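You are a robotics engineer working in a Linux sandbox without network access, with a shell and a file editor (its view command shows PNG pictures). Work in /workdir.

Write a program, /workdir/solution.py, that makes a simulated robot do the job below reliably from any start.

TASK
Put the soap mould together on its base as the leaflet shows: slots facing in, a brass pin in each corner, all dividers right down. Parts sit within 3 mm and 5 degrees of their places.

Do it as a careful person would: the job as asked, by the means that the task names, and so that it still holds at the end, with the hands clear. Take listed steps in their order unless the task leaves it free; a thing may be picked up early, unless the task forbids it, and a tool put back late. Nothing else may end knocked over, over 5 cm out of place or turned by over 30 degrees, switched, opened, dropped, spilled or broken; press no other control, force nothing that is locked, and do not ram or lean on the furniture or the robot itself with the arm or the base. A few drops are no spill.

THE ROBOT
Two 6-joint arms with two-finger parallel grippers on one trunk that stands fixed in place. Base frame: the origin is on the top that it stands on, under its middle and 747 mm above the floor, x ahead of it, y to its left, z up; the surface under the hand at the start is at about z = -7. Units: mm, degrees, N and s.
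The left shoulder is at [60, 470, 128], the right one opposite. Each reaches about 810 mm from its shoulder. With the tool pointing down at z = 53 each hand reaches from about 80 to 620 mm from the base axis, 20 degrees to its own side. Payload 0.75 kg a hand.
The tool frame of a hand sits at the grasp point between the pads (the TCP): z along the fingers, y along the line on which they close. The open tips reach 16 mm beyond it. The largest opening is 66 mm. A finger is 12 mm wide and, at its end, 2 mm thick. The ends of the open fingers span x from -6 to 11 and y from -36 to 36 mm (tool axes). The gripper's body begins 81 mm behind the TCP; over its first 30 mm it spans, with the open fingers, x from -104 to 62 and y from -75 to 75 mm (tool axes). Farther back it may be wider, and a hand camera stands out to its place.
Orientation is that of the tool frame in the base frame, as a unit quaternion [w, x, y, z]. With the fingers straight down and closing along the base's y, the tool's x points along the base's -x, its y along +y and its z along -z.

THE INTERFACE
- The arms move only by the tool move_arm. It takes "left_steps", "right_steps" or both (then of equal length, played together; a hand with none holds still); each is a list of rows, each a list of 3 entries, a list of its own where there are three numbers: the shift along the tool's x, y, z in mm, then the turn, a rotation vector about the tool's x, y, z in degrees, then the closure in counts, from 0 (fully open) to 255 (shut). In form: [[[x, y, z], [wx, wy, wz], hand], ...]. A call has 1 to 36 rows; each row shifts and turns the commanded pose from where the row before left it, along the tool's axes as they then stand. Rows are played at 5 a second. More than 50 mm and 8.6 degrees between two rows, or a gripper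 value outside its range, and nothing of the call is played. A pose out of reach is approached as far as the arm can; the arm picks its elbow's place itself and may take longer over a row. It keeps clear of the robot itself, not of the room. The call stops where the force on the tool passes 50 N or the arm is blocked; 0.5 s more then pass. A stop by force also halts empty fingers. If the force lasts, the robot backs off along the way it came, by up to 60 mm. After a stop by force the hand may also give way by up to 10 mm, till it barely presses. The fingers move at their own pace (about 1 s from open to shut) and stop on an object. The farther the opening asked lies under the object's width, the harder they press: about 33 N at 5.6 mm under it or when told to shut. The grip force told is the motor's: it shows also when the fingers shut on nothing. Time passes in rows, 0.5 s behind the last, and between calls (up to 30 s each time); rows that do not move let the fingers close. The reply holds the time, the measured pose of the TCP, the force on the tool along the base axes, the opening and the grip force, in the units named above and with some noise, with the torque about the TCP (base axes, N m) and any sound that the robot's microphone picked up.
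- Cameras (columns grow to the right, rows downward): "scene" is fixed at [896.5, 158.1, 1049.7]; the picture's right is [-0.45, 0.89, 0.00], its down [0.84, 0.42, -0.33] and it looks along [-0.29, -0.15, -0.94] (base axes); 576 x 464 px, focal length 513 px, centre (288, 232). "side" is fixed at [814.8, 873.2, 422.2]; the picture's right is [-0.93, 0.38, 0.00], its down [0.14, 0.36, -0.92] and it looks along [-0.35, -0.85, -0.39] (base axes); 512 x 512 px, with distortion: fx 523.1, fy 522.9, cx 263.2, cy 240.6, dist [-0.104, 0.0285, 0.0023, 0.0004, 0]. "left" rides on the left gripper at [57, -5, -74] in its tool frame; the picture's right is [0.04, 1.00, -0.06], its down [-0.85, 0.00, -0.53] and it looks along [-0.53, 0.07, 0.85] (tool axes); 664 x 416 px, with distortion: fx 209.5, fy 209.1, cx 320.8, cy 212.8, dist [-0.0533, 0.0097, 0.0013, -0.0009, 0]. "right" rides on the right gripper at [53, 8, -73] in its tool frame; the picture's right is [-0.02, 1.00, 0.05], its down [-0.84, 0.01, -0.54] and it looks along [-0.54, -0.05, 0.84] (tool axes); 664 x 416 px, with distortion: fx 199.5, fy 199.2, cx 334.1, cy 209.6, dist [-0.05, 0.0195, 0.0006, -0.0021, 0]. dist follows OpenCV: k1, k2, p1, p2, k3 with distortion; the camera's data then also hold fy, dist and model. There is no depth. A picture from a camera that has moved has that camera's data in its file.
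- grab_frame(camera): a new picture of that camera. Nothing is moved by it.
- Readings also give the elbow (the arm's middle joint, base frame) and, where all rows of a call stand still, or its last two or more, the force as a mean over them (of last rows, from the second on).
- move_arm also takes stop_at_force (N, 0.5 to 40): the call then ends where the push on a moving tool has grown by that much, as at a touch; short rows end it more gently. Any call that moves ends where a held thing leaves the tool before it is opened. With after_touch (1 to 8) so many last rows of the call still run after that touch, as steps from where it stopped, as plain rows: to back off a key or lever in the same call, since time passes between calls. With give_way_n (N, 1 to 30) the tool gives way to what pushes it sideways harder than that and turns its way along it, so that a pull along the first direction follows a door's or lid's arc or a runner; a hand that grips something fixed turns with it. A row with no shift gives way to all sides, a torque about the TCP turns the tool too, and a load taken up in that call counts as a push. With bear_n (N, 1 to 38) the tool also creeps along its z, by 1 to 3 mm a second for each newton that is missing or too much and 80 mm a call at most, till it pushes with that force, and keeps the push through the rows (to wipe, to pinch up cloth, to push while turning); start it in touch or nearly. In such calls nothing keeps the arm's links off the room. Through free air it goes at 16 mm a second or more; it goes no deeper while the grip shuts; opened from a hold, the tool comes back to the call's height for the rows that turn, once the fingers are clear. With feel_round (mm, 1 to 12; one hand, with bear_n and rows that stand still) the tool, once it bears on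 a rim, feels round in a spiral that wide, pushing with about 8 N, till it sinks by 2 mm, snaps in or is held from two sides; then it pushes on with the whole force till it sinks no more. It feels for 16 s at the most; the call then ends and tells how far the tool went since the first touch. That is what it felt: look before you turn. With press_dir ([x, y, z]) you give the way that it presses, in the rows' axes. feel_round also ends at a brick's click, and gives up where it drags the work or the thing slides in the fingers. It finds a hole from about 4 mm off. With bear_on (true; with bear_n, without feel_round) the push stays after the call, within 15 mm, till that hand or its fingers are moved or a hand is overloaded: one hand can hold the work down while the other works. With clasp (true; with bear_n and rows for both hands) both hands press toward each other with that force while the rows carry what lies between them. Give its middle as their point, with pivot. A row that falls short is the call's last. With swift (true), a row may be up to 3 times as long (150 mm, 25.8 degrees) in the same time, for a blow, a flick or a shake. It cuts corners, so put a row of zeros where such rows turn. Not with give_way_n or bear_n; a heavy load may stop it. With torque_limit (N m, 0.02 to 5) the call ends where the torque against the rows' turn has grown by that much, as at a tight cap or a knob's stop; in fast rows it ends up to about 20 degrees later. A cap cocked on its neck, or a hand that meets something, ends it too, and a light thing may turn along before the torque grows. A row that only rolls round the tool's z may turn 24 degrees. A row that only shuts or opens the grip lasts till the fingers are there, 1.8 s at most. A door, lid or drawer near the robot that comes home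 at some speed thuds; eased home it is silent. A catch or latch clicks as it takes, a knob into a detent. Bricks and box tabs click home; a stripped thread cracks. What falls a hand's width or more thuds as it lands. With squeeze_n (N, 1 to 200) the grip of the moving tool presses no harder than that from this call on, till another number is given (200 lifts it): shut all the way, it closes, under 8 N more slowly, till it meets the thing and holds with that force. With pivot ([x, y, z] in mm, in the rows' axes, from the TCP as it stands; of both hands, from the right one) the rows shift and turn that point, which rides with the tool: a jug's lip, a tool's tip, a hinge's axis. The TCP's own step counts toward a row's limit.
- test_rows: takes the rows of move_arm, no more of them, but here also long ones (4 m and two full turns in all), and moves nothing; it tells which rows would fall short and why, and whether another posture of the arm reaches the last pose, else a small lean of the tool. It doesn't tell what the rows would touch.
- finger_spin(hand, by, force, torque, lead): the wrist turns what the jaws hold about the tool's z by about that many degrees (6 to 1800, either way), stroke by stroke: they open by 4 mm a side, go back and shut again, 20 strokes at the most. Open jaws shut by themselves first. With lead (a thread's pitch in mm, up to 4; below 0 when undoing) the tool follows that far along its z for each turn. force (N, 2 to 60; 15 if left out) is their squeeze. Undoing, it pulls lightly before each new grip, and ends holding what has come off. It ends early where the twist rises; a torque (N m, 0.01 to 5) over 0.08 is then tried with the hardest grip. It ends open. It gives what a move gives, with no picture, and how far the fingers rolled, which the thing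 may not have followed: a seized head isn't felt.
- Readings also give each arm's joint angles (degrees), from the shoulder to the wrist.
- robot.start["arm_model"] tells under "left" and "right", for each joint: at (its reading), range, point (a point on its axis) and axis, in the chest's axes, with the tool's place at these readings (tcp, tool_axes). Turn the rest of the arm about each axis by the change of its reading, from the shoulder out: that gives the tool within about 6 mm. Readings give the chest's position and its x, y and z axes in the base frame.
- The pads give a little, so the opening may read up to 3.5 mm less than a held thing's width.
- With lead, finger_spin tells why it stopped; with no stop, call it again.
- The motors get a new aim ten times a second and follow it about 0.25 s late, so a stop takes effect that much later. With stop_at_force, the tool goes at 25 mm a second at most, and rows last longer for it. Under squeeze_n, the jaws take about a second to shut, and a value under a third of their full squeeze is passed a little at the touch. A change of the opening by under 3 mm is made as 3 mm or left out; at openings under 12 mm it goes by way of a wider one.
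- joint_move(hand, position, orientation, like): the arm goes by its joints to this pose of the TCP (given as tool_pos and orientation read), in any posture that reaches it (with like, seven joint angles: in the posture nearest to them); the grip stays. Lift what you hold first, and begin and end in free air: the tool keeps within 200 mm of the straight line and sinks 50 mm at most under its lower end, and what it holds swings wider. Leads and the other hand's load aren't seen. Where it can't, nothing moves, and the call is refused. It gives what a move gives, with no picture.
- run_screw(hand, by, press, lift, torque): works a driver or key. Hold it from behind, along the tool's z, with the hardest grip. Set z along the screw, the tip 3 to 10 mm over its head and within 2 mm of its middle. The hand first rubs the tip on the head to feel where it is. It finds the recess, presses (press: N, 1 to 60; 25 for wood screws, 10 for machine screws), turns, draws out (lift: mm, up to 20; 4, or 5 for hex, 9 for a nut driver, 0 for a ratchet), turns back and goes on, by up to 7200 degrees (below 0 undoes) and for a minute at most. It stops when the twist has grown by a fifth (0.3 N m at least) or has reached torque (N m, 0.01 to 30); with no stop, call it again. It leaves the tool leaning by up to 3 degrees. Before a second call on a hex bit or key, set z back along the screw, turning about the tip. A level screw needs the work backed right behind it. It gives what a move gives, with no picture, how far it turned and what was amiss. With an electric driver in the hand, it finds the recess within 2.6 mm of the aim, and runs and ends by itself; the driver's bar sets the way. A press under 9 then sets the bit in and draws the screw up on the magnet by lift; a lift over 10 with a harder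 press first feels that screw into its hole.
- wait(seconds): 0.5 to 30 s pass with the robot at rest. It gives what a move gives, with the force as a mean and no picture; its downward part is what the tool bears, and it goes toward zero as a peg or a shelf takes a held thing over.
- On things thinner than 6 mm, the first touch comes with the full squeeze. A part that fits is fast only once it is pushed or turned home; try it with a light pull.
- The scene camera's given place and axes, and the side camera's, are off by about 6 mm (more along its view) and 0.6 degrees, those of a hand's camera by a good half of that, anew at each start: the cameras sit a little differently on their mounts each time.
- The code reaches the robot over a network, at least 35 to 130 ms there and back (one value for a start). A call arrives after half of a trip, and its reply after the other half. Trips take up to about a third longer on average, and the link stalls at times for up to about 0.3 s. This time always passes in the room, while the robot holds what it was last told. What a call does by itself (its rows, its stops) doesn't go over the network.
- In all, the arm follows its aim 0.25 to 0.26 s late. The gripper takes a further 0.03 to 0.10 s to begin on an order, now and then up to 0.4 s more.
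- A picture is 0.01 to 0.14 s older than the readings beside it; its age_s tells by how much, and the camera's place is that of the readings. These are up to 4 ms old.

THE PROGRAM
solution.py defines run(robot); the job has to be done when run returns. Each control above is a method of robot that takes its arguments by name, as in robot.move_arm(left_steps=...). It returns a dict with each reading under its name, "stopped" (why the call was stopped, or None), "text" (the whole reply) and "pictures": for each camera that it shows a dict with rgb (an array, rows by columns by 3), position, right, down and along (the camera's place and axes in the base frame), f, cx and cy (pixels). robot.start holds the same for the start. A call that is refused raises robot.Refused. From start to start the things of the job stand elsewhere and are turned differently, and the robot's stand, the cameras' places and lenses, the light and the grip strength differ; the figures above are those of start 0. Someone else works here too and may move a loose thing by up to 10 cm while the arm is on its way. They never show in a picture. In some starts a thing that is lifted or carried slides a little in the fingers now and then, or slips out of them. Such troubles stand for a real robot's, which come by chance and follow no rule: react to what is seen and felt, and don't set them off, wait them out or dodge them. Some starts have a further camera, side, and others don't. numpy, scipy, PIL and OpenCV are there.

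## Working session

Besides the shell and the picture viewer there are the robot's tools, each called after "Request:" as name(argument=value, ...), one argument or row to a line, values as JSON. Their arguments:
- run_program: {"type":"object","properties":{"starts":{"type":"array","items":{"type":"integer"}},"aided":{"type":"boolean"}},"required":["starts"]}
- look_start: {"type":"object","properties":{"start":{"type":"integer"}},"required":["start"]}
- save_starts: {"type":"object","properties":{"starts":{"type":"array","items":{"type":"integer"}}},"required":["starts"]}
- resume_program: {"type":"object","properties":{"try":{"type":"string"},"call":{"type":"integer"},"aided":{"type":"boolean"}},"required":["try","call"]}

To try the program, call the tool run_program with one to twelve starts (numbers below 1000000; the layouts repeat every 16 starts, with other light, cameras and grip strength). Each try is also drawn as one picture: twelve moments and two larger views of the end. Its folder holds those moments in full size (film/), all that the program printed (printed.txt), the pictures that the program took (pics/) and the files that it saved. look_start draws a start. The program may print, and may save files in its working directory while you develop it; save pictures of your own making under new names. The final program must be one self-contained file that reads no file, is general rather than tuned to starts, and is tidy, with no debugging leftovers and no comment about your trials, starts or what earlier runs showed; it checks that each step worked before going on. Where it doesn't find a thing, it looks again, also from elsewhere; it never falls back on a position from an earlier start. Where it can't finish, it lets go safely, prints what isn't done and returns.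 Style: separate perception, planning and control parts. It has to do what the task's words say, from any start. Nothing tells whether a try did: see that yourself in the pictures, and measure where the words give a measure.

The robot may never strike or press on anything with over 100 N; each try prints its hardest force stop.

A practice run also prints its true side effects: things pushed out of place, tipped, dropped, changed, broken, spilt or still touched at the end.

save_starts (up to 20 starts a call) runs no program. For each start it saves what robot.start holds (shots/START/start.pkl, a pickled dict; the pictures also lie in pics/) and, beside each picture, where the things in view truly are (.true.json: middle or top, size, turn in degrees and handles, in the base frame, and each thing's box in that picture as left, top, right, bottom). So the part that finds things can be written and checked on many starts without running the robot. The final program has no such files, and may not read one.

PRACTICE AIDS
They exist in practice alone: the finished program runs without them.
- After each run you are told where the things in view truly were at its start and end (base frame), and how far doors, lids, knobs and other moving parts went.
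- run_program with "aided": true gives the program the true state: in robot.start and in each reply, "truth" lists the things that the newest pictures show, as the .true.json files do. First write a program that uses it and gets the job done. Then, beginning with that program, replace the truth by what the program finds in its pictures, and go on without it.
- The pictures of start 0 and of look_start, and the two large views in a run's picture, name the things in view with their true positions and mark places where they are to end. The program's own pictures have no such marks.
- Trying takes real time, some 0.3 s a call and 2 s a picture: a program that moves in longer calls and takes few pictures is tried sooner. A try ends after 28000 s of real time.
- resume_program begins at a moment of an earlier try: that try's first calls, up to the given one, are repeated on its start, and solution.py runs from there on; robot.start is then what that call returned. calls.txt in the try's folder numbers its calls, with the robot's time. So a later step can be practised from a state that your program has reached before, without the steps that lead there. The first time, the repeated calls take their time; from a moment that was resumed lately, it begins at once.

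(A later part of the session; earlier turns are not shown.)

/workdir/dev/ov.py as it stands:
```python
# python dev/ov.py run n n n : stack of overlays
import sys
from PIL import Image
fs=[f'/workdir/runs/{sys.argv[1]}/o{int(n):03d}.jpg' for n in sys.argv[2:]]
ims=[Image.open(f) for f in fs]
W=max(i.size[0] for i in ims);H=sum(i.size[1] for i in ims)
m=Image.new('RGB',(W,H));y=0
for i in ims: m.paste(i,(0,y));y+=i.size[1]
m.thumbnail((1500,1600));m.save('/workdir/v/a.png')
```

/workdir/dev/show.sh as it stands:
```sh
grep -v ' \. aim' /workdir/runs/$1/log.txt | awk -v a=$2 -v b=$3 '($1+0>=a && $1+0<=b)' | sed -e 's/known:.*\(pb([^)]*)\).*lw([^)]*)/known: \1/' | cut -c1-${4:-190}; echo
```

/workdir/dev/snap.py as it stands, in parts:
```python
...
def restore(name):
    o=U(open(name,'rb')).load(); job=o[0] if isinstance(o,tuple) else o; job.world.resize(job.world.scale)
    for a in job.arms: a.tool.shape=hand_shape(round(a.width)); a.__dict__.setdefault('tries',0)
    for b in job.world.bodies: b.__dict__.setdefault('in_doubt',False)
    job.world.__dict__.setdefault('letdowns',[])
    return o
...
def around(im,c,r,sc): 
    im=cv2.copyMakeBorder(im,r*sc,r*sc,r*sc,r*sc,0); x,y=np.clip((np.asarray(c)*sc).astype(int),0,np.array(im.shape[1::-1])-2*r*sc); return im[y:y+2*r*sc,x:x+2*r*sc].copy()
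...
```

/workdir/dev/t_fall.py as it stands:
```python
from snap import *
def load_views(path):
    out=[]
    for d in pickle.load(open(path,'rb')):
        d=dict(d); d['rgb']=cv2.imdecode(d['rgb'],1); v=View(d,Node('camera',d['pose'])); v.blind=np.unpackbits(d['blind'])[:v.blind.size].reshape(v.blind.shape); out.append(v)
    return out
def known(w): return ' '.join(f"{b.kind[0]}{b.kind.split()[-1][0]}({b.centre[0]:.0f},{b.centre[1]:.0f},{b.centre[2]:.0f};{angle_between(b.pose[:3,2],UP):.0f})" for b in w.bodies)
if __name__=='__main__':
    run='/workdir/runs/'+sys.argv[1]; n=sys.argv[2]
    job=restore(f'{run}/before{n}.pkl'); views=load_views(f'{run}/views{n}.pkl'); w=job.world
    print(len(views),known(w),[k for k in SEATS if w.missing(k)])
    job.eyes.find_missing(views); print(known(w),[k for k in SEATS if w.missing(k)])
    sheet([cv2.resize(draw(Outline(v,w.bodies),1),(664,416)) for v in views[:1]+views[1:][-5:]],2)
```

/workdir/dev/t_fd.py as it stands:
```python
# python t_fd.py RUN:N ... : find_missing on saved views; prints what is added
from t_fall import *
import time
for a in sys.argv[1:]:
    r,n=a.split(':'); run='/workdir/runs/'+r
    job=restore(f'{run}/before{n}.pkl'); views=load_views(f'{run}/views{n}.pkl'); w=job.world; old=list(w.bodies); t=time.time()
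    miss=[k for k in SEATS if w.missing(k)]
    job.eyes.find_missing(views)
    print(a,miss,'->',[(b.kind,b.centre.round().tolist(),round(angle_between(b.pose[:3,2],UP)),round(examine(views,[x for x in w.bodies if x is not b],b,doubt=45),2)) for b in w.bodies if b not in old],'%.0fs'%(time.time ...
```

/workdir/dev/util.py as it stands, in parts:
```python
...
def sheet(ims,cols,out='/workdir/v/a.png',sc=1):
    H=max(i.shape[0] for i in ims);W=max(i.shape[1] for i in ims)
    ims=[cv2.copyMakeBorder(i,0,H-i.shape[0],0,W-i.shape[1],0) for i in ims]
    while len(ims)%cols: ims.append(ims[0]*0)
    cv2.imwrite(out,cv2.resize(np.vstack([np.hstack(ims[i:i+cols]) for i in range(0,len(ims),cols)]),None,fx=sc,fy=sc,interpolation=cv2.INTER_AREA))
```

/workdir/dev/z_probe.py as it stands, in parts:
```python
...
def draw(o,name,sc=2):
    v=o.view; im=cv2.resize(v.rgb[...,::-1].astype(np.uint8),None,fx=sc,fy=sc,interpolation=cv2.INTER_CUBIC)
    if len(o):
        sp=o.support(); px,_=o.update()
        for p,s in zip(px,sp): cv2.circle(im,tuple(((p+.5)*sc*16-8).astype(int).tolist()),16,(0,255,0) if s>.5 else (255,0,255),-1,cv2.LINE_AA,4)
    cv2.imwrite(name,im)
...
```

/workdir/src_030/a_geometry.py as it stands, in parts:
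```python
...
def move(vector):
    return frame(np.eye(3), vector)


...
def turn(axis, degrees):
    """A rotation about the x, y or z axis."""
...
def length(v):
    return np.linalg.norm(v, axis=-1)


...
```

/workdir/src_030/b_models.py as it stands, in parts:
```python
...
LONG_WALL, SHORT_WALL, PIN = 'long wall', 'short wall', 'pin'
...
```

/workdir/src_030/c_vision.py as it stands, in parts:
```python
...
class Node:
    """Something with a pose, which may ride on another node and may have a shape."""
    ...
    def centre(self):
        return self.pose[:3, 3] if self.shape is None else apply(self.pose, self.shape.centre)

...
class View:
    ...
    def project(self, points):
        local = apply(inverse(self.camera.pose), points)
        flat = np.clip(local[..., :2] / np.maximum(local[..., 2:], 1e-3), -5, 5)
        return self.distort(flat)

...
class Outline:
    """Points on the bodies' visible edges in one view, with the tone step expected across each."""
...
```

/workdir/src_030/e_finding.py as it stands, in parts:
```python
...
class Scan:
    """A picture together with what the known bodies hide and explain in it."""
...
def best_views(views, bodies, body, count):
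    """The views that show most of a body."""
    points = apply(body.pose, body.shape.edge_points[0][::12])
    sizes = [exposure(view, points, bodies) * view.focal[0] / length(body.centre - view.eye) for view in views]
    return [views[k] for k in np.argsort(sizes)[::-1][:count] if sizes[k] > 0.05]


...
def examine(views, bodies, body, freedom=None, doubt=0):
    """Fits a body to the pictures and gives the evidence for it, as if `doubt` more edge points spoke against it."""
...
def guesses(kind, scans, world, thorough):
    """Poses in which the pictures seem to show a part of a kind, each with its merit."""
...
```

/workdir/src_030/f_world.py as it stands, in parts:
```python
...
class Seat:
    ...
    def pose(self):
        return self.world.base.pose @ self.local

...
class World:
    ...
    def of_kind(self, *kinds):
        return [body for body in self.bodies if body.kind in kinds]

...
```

View /workdir/runs/030_start73/film.png

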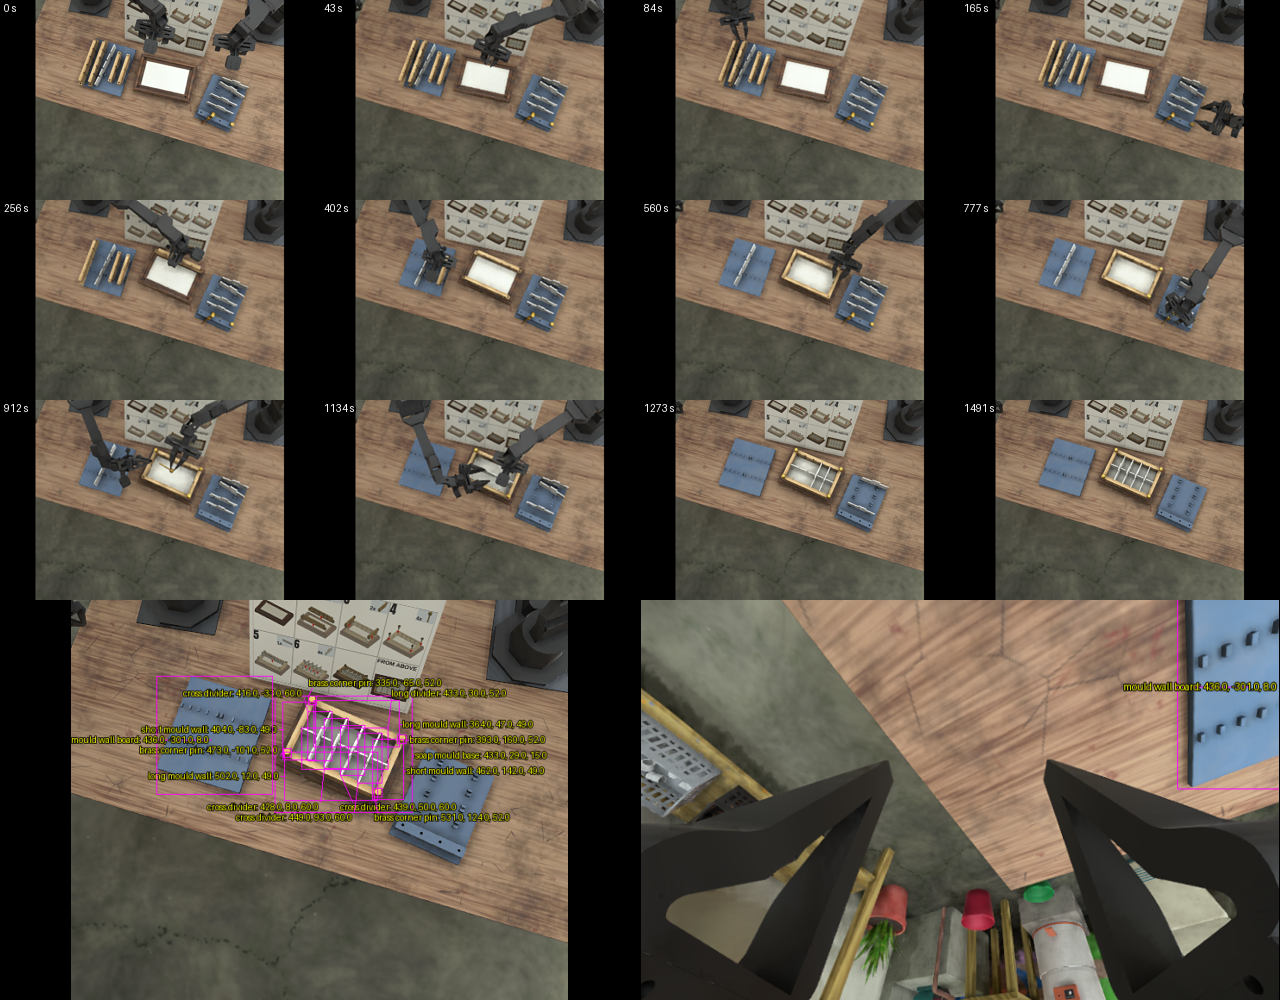

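```bash
cd /workdir; bash dev/show.sh 030_start56 40 184 230 | grep -v -E "ENTER|press|WORK_D|PRESS" | cut -c1-200; grep "known" runs/030_start56/log.txt | cut -c1-420
```

```text
  47   130  FIND_MISSING 
  47   130  o001 missing ['long wall']
  47   130   known: pb(406,430,17;0) ld(509,-174,30;2) pp(564,342,1;84) pp(497,421,43;2) pp(492,469,42;3) pp(484,515,43;3)
  49   164 TAKE_STOCK
  52   168  FOLLOW_STANDS 
  52   168    moved ev 0.75 0.64 0.86
  59   187  FIND_MISSING 
  59   187  o002 missing []
  59   187   known: pb(406,430,17;0)
  59   187 MAKE_READY
  59   187  BEST_POSE
  59   187    home [514.4 134.8 28.1]/-23/0 target [475.6 144.5 28.1]/-2/0 [67.1 17.8]
  59   187  DRAG left base@[514.4 134.8 17.1] [-104.8 83.3 15.5]/180/180 9.408841047772821 [474.3 141.2 28.1]/-8/0
  61   220   o003 ev 0.36 0.65 d [-0.9 -0.3 0.0 -0.0 0.0 -0.1] r 1
  73   239   o004 ev 0.35 0.65 d [1.7 0.1 0.0 0.0 -0.0 0.0] r 1
  73   239  DRAG left base@[475.2 140.3 17.1] [100.5 -83.3 13.4]/-0/145 9.408841047772821 [478.6 147.9 28.1]/-4/0
  75   247   o005 ev 0.46 0.59 d [0.5 -0.3 0.0 -0.0 -0.0 0.2] r 0
  86   265   o006 ev 0.55 0.67 d [0.6 1.0 0.0 -0.0 -0.0 -0.3] r 0
  86   265   base [479.5 147.5 28.1]/-4/0
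  86   265 FETCH long wall
  86   265  PICK cost 3.1
  86   265   PICK right long wall@[498.3 -264.0 29.7] g(pad[0.0 0.0 29.2] z[0.8 0.0 -0.6] x[0.6 -0.0 0.8] w15.1)
  91   292    o007 ev 0.36 0.64 d [0.9 1.9 1.1 -0.2 -0.6 0.2] r 2
  96   298    o008 ev 0.41 0.65 d [0.2 -0.0 0.2 0.0 -0.2 0.0] r 3
  99   303    TAKE long wall@[499.3 -262.1 31.0] g(pad[0.0 0.0 29.2] z[0.8 0.0 -0.6] x[0.6 -0.0 0.8] w15.1)
 100   305      width 14.30 inhand [-0.1 -0.0 0.2 -0.0 -0.2 0.0]
 102   307    o009 ev 0.32 0.46 d [0.7 0.1 -0.1 -0.6 0.1 -0.1] r 2
 102   307 DELIVER right
 102   307  HAND_OVER right left [390.0 0.0 145.7]/100/0 g(pad[42.3 0.0 29.2] z[-0.5 0.0 -0.9] x[-0.9 0.0 0.5] w15.1)
 107   329   o010 ev 0.59 0.75 d [-0.0 -0.0 -0.0 0.1 -0.1 0.0] r 1 1
 111   333   o011 ev 0.70 0.79 d [-0.0 0.0 0.0 -0.1 -0.0 -0.2] r 1 1
 112   335   TAKE long wall@[390.4 -0.1 166.5] g(pad[42.3 0.0 29.2] z[-0.5 0.0 -0.9] x[-0.9 0.0 0.5] w15.1)
 113   337     width 14.30 inhand [-0.2 0.0 -0.7 0.0 -0.2 0.0]
 117   345   o012 ev 0.63 0.76 d [-0.1 -0.1 0.4 -0.0 0.1 -0.1] r 1
 117   345 DELIVER left
 117   345  INSERT left seat(long wall 0,74)
 119   357   POST_WATCHER left [484.1 217.0 70.9]/176/0 [-106.0 0.0 0.0 106.0 0.0 0.0]
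 120   364     dist [147, 196] q [-41.3 9.9 111.8 30.3 37.7 121.3]
 122   364   o013 ev 0.69 0.78 d [-0.0 0.1 0.1 -0.3 -0.2 -0.1] r 0 1 rel [0.3 -2.1 19.6 0.5 -0.2 0.5]
 128   370    o014 ev 0.58 0.74 d [0.0 -0.1 -0.2 0.4 -0.0 0.2] r 1 1 rel [-0.4 -2.2 11.7 -0.5 -0.0 0.1]
 132   374    o015 ev 0.80 0.74 d [-0.0 -0.1 0.3 -0.4 0.3 0.0] r 0 1 rel [-0.5 -0.7 1.8 -0.4 0.6 0.1]
 136   380    o016 ev 0.79 0.73 d [0.1 -0.2 -0.2 -0.3 -0.4 0.2] r 0 1 rel [0.5 -0.2 0.2 -0.5 -0.1 -0.0]
 140   384   o017 ev 0.87 0.75 d [0.0 -0.1 -0.1 0.0 0.0 -0.1] r 0 1 rel [0.5 -0.4 0.1 -0.5 -0.1 -0.1]
 141   392 FETCH long wall
 141   392  PICK cost inf
 141   392   TROUBLE no long wall can be reached
 143   401 TAKE_STOCK
 146   412  FOLLOW_STANDS 
 146   412    moved ev 0.67 0.64 0.93
 155   446  FIND_MISSING 
 155   446  o018 missing []
 155   446   known: pb(406,430,17;0)
 155   446 FETCH long wall
 155   446  PICK cost 3.4
 155   446   PICK right long wall@[503.7 -217.5 32.2] g(pad[0.0 0.0 29.2] z[-0.3 0.0 -0.9] x[-0.9 0.0 0.3] w15.1)
 158   465    o019 ev 0.46 0.87 d [0.0 0.1 -0.6 -0.4 0.1 -0.0] r 2
 161   468    o020 ev 0.43 0.90 d [-0.2 0.1 -0.1 0.0 0.1 -0.0] r 2
 163   471    TAKE long wall@[503.5 -217.3 31.5] g(pad[0.0 0.0 29.2] z[-0.3 0.0 -0.9] x[-0.9 0.0 0.3] w15.1)
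 164   473      width 14.30 inhand [0.4 0.0 0.3 0.0 0.1 0.0]
 166   475    o021 ev 0.41 0.55 d [-1.3 -0.1 0.5 0.9 -0.5 0.3] r 2
 166   475 DELIVER right
 166   475  HAND_OVER right left [390.0 0.0 145.7]/-100/0 g(pad[-42.3 0.0 29.2] z[0.8 0.0 -0.6] x[-0.6 0.0 -0.8] w15.1)
 170   487   o022 ev 0.91 0.94 d [-0.1 -0.0 0.0 -0.1 -0.0 0.0] r 1 1
 175   492   o023 ev 0.78 0.80 d [-0.0 0.0 0.0 -0.2 -0.1 -0.1] r 0 0
 178   496   TAKE long wall@[390.1 1.1 165.6] g(pad[-42.3 0.0 29.2] z[0.8 0.0 -0.6] x[-0.6 0.0 -0.8] w15.1)
 179   498     width 14.30 inhand [-0.9 0.0 -1.9 0.0 -0.2 0.0]
 183   507   o024 ev 0.38 0.42 d [-0.3 -0.0 -0.2 -0.1 -0.2 -0.1] r 0
 183   507 DELIVER left
 183   507  INSERT left seat(long wall 0,-74)
 184   516   POST_WATCHER left [474.6 78.0 70.9]/-4/0 [-106.0 0.0 0.0 106.0 0.0 0.0]

  47   130   known: bb(514,135,17;0) pb(406,430,17;0) wb(508,-172,4;0) ll(204,64,130;0) cd(313,415,37;0) cd(433,446,37;0) cd(369,419,37;0) cd(397,428,37;0) sw(515,-129,31;1) sw(521,-83,31;2) lw(498,-264,30;0) ld(509,-174,30;2) pp(564,342,1;84) pp(497,421,43;2) pp(492,469,42;3) pp(484,515,43;3)
  59   187   known: bb(514,135,17;0) pb(406,430,17;0) wb(508,-172,4;0) cd(313,414,37;0) cd(433,446,38;0) cd(369,419,38;0) cd(397,428,38;0) sw(515,-129,31;1) sw(521,-83,31;2) lw(498,-264,30;0) ld(509,-174,30;2) pp(563,341,4;84) pp(497,422,43;2) pp(492,469,42;3) pp(484,515,43;2) ll(204,64,130;0) lw(744,-81,19;0)
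 155   446   known: bb(479,147,17;0) pb(406,430,17;0) wb(508,-172,4;0) cd(313,414,37;0) cd(433,446,38;0) cd(369,419,38;0) cd(397,428,38;0) sw(514,-128,31;0) sw(521,-83,30;1) lw(484,217,50;0) ld(509,-173,30;0) pp(563,341,4;84) pp(497,422,43;2) pp(492,469,42;3) pp(484,515,43;2) ll(204,66,130;0) lw(504,-218,32;0)
```

```bash
cd /workdir; bash dev/show.sh 030_start65 44 110 | cut -c1-170; bash dev/show.sh 030_start71 383 470 | cut -c1-170;  bash dev/show.sh 030_start73 340 382 | cut -c1-170
```

```text
  47   126  FIND_MISSING 
  47   126  o001 missing []
  47   126   known: pb(473,303,19;0) pp(566,284,44;0) pp(561,423,5;82) pp(563,332,44;0) pp(632,259,6;83)
  47   126 MAKE_READY
  47   126  BEST_POSE
  47   126    home [545.2 12.5 29.7]/99/0 target [506.4 22.2 29.7]/78/0 [31.1 18.8]
  47   126  DRAG right base@[545.2 12.5 18.5] [-129.6 66.5 15.5]/-90/180 9.560985180855837 [508.0 23.5 29.7]/78/0
  51   169   o002 ev 0.43 0.63 d [-0.2 -0.3 0.0 -0.0 0.0 0.0] r 1
  63   188   o003 ev 0.61 0.79 d [-0.3 1.3 -0.0 -0.0 -0.0 0.3] r 1
  63   188  DRAG left base@[504.0 26.7 18.5] [106.6 84.6 15.5]/-0/180 9.560985180855837 [506.4 22.1 29.7]/78/0
  66   202   o004 ev 0.27 0.45 d [-0.0 -1.6 0.0 0.0 0.0 -0.0] r 1
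  66   202   TROUBLE the base is not seen where it should be
  68   206 TAKE_STOCK
  71   213  FOLLOW_STANDS 
  71   213    moved ev 0.75 0.83 0.85
  78   232  FIND_MISSING 
  78   232  o005 missing []
  78   232   known: pb(473,303,19;0) pp(565,284,44;0) pp(561,423,5;80) pp(563,332,44;0) pp(632,259,3;83) ll(233,-16,131;0)
  78   232 MAKE_READY
  78   232  BEST_POSE
  78   232    home [545.2 12.5 29.7]/99/0 target [506.4 22.2 29.7]/78/0 [31.2 18.8]
  78   232   base [504.0 25.1 29.7]/78/0
  78   232 FETCH long wall
  78   232  PICK cost 0.4
  78   232   PICK right long wall@[539.9 -334.4 33.1] g(pad[0.0 0.0 29.6] z[-0.3 0.0 -0.9] x[-0.9 0.0 0.3] w15.3)
  83   264    o006 ev 0.52 0.70 d [0.4 -0.3 -0.3 0.0 -0.2 0.1] r 2
  88   269    o007 ev 0.51 0.73 d [-0.0 0.0 -0.0 -0.0 0.0 -0.0] r 2
  90   273    TAKE long wall@[540.2 -334.7 32.8] g(pad[0.0 0.0 29.6] z[-0.3 0.0 -0.9] x[-0.9 0.0 0.3] w15.3)
  91   274      width 14.50 inhand [-0.1 0.0 1.0 0.0 -0.0 0.0]
  93   277    o008 ev 0.67 0.79 d [0.4 0.1 0.3 0.3 -0.2 0.1] r 2
  93   277 DELIVER right
  93   277  INSERT right seat(long wall 0,74)
  94   284   POST_WATCHER right [434.7 39.6 72.5]/-102/0 [-107.8 0.0 0.0 107.8 0.0 0.0]
  95   289     dist [125, 249] q [50.6 48.5 43.4 9.6 70.6 150.7]
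  97   289   o009 ev 0.65 0.68 d [-2.2 -0.1 7.6 0.4 0.1 0.2] r 1 2 rel [1.3 -2.1 8.3 -0.7 -0.2 0.0]
  97   289   ENTER [0.0 0.0] 1
 101   292    o010 ev 0.66 0.68 d [-0.0 0.0 0.1 -0.3 0.0 -0.1] r 1 2 rel [0.5 -0.9 10.7 0.2 -0.1 0.1]
 106   298    o011 ev 0.63 0.68 d [0.0 0.1 -0.0 0.3 0.0 0.0] r 1 2 rel [-0.2 0.0 1.3 0.4 0.5 0.1]
 106   298   WORK_DOWN
 107   300   PRESS_HOME
 108   304    press -4.00 moved [0.2 -0.2 -1.1]
 110   304    o012 ev 0.69 0.61 d [0.1 -0.0 0.0 -0.2 -0.5 0.2] r 1 2 rel [-0.1 0.4 0.1 0.2 0.0 -0.1]

 384   778   PRESS_HOME
 385   782    press -4.00 moved [0.4 0.1 -0.5]
 387   782    o063 ev 0.32 0.65 d [0.2 -0.1 0.3 -0.0 0.0 0.0] r 1 1 rel [-1.6 -2.8 -0.4 -0.1 0.1 0.0]
 391   787   o064 ev 0.50 0.69 d [0.8 1.7 -0.7 0.0 -0.0 -0.0] r 1 1 rel [-0.7 -0.7 -1.1 0.0 -0.0 0.0]
 392   792 FETCH pin
 392   792  PICK cost 2.0
 392   792   PICK left pin@[493.6 446.7 16.0] g(pad[0.0 0.0 63.5] z[-0.9 0.0 -0.3] x[0.3 -0.0 -0.9] w18.0)
 395   803    o065 ev 0.82 0.71 d [0.9 -0.5 0.0 -0.1 0.2 1.4] r 2
 400   809    o066 ev 0.78 0.69 d [-0.1 -0.1 0.0 0.0 -0.1 -0.6] r 2
 403   813    TAKE pin@[494.4 446.1 16.0] g(pad[0.0 0.0 63.5] z[-0.9 0.0 -0.3] x[0.3 -0.0 -0.9] w18.0)
 405   817     TROUBLE the pin is not between the fingers
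 407   821 TAKE_STOCK
 411   829  FOLLOW_STANDS 
 411   829    moved ev 0.65 0.82 0.86
 417   849  FIND_MISSING 
 417   849  o067 missing []
 417   849   known: pb(429,340,17;0) pp(487,399,16;82) pp(356,106,55;0) pp(409,-32,54;0) ll(223,27,129;0) pp(481,468,5;82)
 417   849 FETCH pin
 417   849  PICK cost 0.7
 417   849   PICK left pin@[480.8 468.1 5.0] g(pad[0.0 0.0 63.5] z[0.8 0.0 -0.6] x[-0.6 0.0 -0.8] w18.0)
 419   860    o068 ev 0.84 0.48 d [0.1 0.6 -0.2 0.1 -0.1 0.7] r 2
 421   862    o069 ev 0.73 0.46 d [0.1 -0.0 -0.1 -0.1 0.2 0.1] r 3
 424   866    TAKE pin@[481.0 468.6 4.8] g(pad[0.0 0.0 63.5] z[0.8 0.0 -0.6] x[-0.6 0.0 -0.8] w18.0)
 425   868      width 16.10 inhand [1.0 0.0 -0.2 0.0 0.2 0.0]
 427   870    o070 ev 0.85 0.91 d [-1.2 0.5 1.2 0.4 1.3 -0.2] r 3
 427   870 DELIVER left
 427   870  INSERT left seat(pin 121,-74)
 428   876   POST_WATCHER left [632.6 55.9 109.5]/21/0 [0.0 0.0 0.0 0.0 0.0 0.0]
 429   883     dist [130, 156] q [-38.1 42.6 51.7 13.0 35.3 -16.4]
 431   883   o071 ev 0.77 0.71 d [-0.7 -0.1 1.4 -0.7 -1.3 -0.1] r 3 1 rel [1.8 1.9 68.7 -0.8 -0.9 -0.0]
 431   883   ENTER [0.0 0.0] 1
 435   886    o072 ev 0.76 0.67 d [-0.2 0.0 0.3 -0.5 -0.3 -0.2] r 3 1 rel [1.0 -0.8 56.9 -0.1 -0.1 -0.0]
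 438   891     failed
 441   893   o073 ev 0.79 0.69 d [0.1 0.0 -0.4 -0.3 1.1 -0.1] r 4 1 rel [1.7 -1.4 61.6 -0.2 0.2 0.0]
 441   893   ENTER [0.0 0.0] -1
 447   898    o074 ev 0.77 0.70 d [-0.0 -0.0 -0.0 -0.5 0.2 -0.2] r 4 1 rel [0.8 0.5 61.3 0.0 0.1 -0.0]
 451   901    o075 ev 0.78 0.68 d [0.1 0.1 -0.1 -0.4 -0.5 -0.2] r 4 1 rel [0.4 1.5 58.7 -0.4 -0.3 0.0]
 454   906     failed
 457   908   o076 ev 0.76 0.69 d [-0.2 -0.0 0.2 -0.3 0.3 -0.0] r 4 1 rel [2.7 -1.3 63.3 -0.5 -0.1 -0.0]
 457   908   ENTER [0.0 1.4] 1
 463   913    o077 ev 0.75 0.69 d [0.1 -0.1 0.0 -0.5 -0.1 -0.1] r 4 1 rel [1.6 1.9 60.2 -0.3 -0.3 0.0]
 468   918    o078 ev 0.69 0.65 d [-0.3 0.1 0.5 -0.2 -0.4 -0.2] r 4 2 rel [1.5 1.6 41.7 -0.4 -0.3 -0.0]
 468   918   WORK_DOWN

 340   694    o057 ev 0.39 0.68 d [-0.5 -0.0 0.4 0.0 -0.0 0.0] r 1 2 rel [-0.6 -1.1 3.1 -0.1 -0.1 -0.0]
 341   699    press -9.00 moved [-0.5 0.5 0.1]
 343   699    o058 ev 0.34 0.69 d [-0.0 0.1 -0.0 0.0 -0.0 -0.0] r 1 2 rel [-0.9 -1.5 3.1 -0.1 -0.0 -0.0]
 344   704    press -16.00 moved [0.0 0.5 0.3]
 346   704    o059 ev 0.31 0.70 d [0.1 0.1 -0.1 0.0 -0.0 0.0] r 1 2 rel [-1.3 -1.6 3.1 -0.1 0.0 0.0]
 350   709   o060 ev 0.58 0.72 d [0.3 0.4 -2.6 -0.0 0.0 0.0] r 1 2 rel [-0.8 -0.8 0.5 0.0 0.0 0.0]
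 351   716 FETCH pin
 351   716  PICK cost 2.0
 351   716   PICK left pin@[601.2 239.5 59.8] g(pad[0.1 0.0 13.0] z[-0.3 0.0 1.0] x[1.0 0.0 0.3] w5.4)
 353   725    o061 ev 0.21 0.68 d [-1.8 1.6 0.1 0.1 0.0 1.4] r 2
 353   725    TROUBLE the pin is not seen where it should be
 355   729 TAKE_STOCK
 358   736  FOLLOW_STANDS 
 358   736    moved ev 0.33 0.65 0.74
 366   769  FIND_MISSING 
 366   769  o062 missing []
 366   769   known: pb(514,290,13;0) ll(202,-37,125;0) pp(619,224,20;36)
 366   769 FETCH pin
 366   769  PICK cost 0.2
 366   769   PICK left pin@[618.9 224.0 20.5] g(pad[0.0 0.0 61.6] z[0.3 0.0 -0.9] x[-0.9 0.0 -0.3] w17.5)
 368   777    o063 ev 0.64 0.61 d [-0.2 -0.6 0.0 -0.8 -1.0 -0.9] r 1
 373   782    o064 ev 0.61 0.59 d [0.1 -0.1 0.0 0.1 0.0 0.1] r 1
 378   789    TAKE pin@[618.8 223.4 20.5] g(pad[0.0 0.0 61.6] z[0.3 0.0 -0.9] x[-0.9 0.0 -0.3] w17.5)
 379   790      width 15.60 inhand [-1.6 0.0 -0.8 0.0 -0.3 0.0]
 381   793    o065 ev 0.55 0.60 d [-1.0 0.2 2.4 0.2 -2.8 -0.1] r 2
 381   793 DELIVER left
 381   793  INSERT left seat(pin 121,-74)
```

```bash
cd /workdir/dev; export OMP_NUM_THREADS=1 OPENBLAS_NUM_THREADS=1; python t_fd.py 030_start56:59 030_start56:47; cat t_gs.py | head -30; python ov.py 030_start56 1
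```

```text
030_start56:59 ['long wall'] -> [('long wall', [744.0, -81.0, 19.0], 0, np.float64(0.36))] 24s
030_start56:47 ['long wall', 'short wall', 'pin', 'long divider', 'cross divider'] -> [('cross divider', [313.0, 415.0, 37.0], 0, np.float64(0.74)), ('cross divider', [433.0, 446.0, 37.0], 0, np.float64(0.76)), ('cross divider', [369.0, 419.0, 37.0], 0, np.float64(0.79)), ('cross divider', [397.0, 428.0, 37.0], 0, np.float64(0.73)), ('short wall', [515.0, -129.0, 31.0], 1, np.float64(0.57)), ('short wall', [521.0, -83.0, 31.0], 2, np.float64(0.57)), ('long wall', [498.0, -264.0, 30.0], 0, np.float64(0.37)), ('long divider', [509.0, -174.0, 30.0], 2, np.float64(0.6)), ('pin', [564.0, 342.0, 1.0], 84, np.float64(0.71)), ('pin', [497.0, 421.0, 43.0], 2, np.float64(0.57)), ('pin', [492.0, 469.0, 42.0], 3, np.float64(0.56)), ('pin', [484.0, 515.0, 43.0], 3, np.float64(0.47))] 169s
from t_fall import *
r,n=sys.argv[1].split(':'); run='/workdir/runs/'+r
job=restore(f'{run}/before{n}.pkl'); views=load_views(f'{run}/views{n}.pkl'); w=job.world
kind=[k for k in SEATS if w.missing(k)][0]
scans=[Scan(v,w.bodies) for v in views]; out=[]
for m,p in guesses(kind,scans,w,True):
    if m>0.12:
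        b=Node(kind,p,w.shapes[kind]); c=b.centre; t=angle_between(p[:3,2],UP); p0=plausible(b,w); s=examine(views,w.bodies,b,doubt=45)
        out.append((s,f'm{m:.2f} {c} {t:.0f} {p0} -> {b.centre} {angle_between(b.pose[:3,2],UP):.0f} {plausible(b,w)} s{s:.2f}'))
print(len(out),w.table); [print(o[1]) for o in sorted(out)[::-1][:14]]
```

View /workdir/v/a.png

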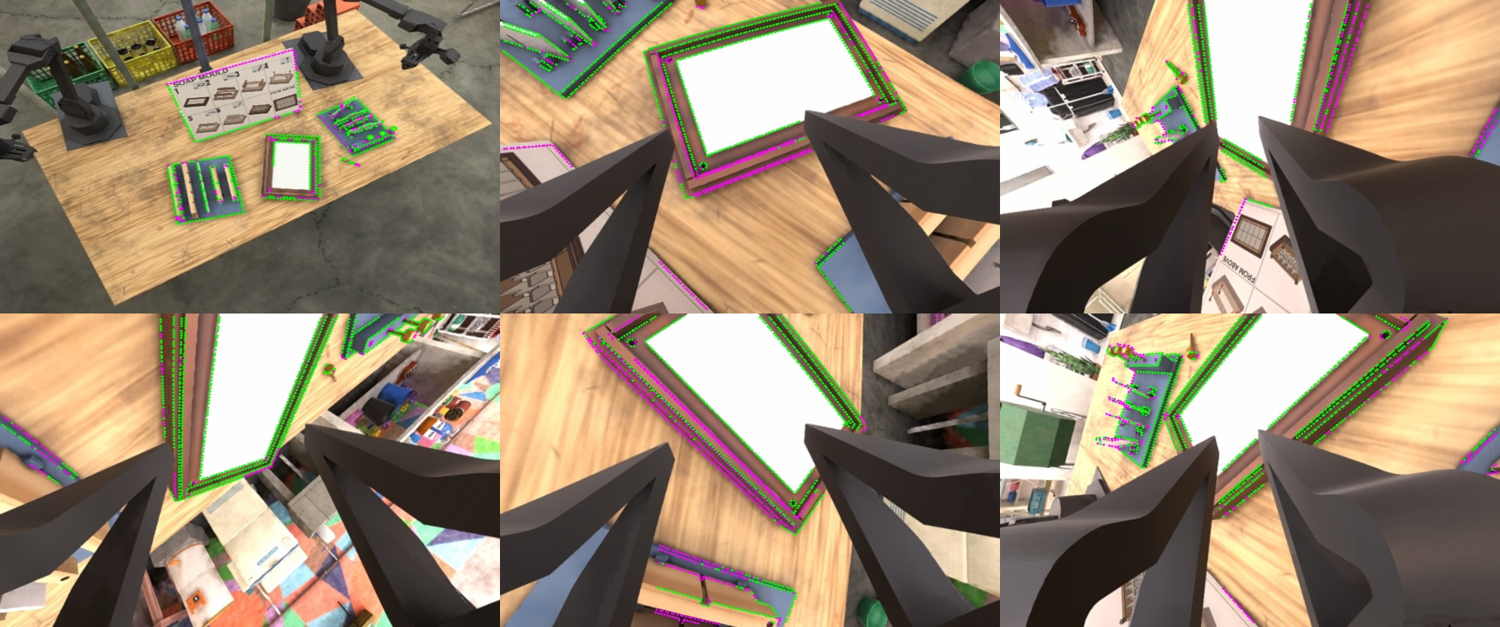

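```bash
cd /workdir/dev; export OMP_NUM_THREADS=1 OPENBLAS_NUM_THREADS=1; cat > t_w56.py <<'E'
from t_fall import *
run='/workdir/runs/030_start56'
job=restore(f'{run}/job59.pkl'); views=load_views(f'{run}/views47.pkl'); w=job.world
b,g=w.of_kind(LONG_WALL); w.bodies.remove(g)
c=Node(LONG_WALL,move((6,45.5,0))@b.pose,b.shape)
for f in (0,180):
    c.pose=move((6,45.5,0))@b.pose@turn('z',f); print(f,examine(views,w.bodies,c,doubt=45),c.centre)
c.pose=move((6,45.5,0))@b.pose; examine(views,w.bodies,c,doubt=45)
scans=[Scan(v,w.bodies) for v in views]
print([(round(m,2),p[:3,3].round().tolist()) for m,p in guesses(LONG_WALL,scans,w,False) if length(p[:2,3]-c.centre[:2])<60])
sheet([around(draw(Outline(v,w.bodies+[c],[b,c],spacing=2.5),2),v.project(c.centre),115,2) for v in best_views(views,w.bodies,c,6)],3)
E
python t_w56.py
```

```text
0 0.2744470845633045 [ 503.2 -217.7   31.8]
180 0.21349944842997468 [ 502.9 -217.6   31.8]
[(np.float64(0.54), [505.0, -177.0, -3.0]), (np.float64(0.48), [501.0, -216.0, -3.0]), (np.float64(0.63), [504.0, -219.0, 9.0]), (np.float64(0.63), [495.0, -261.0, 9.0]), (np.float64(0.49), [561.0, -226.0, 9.0]), (np.float64(0.44), [503.0, -180.0, 9.0])]
```

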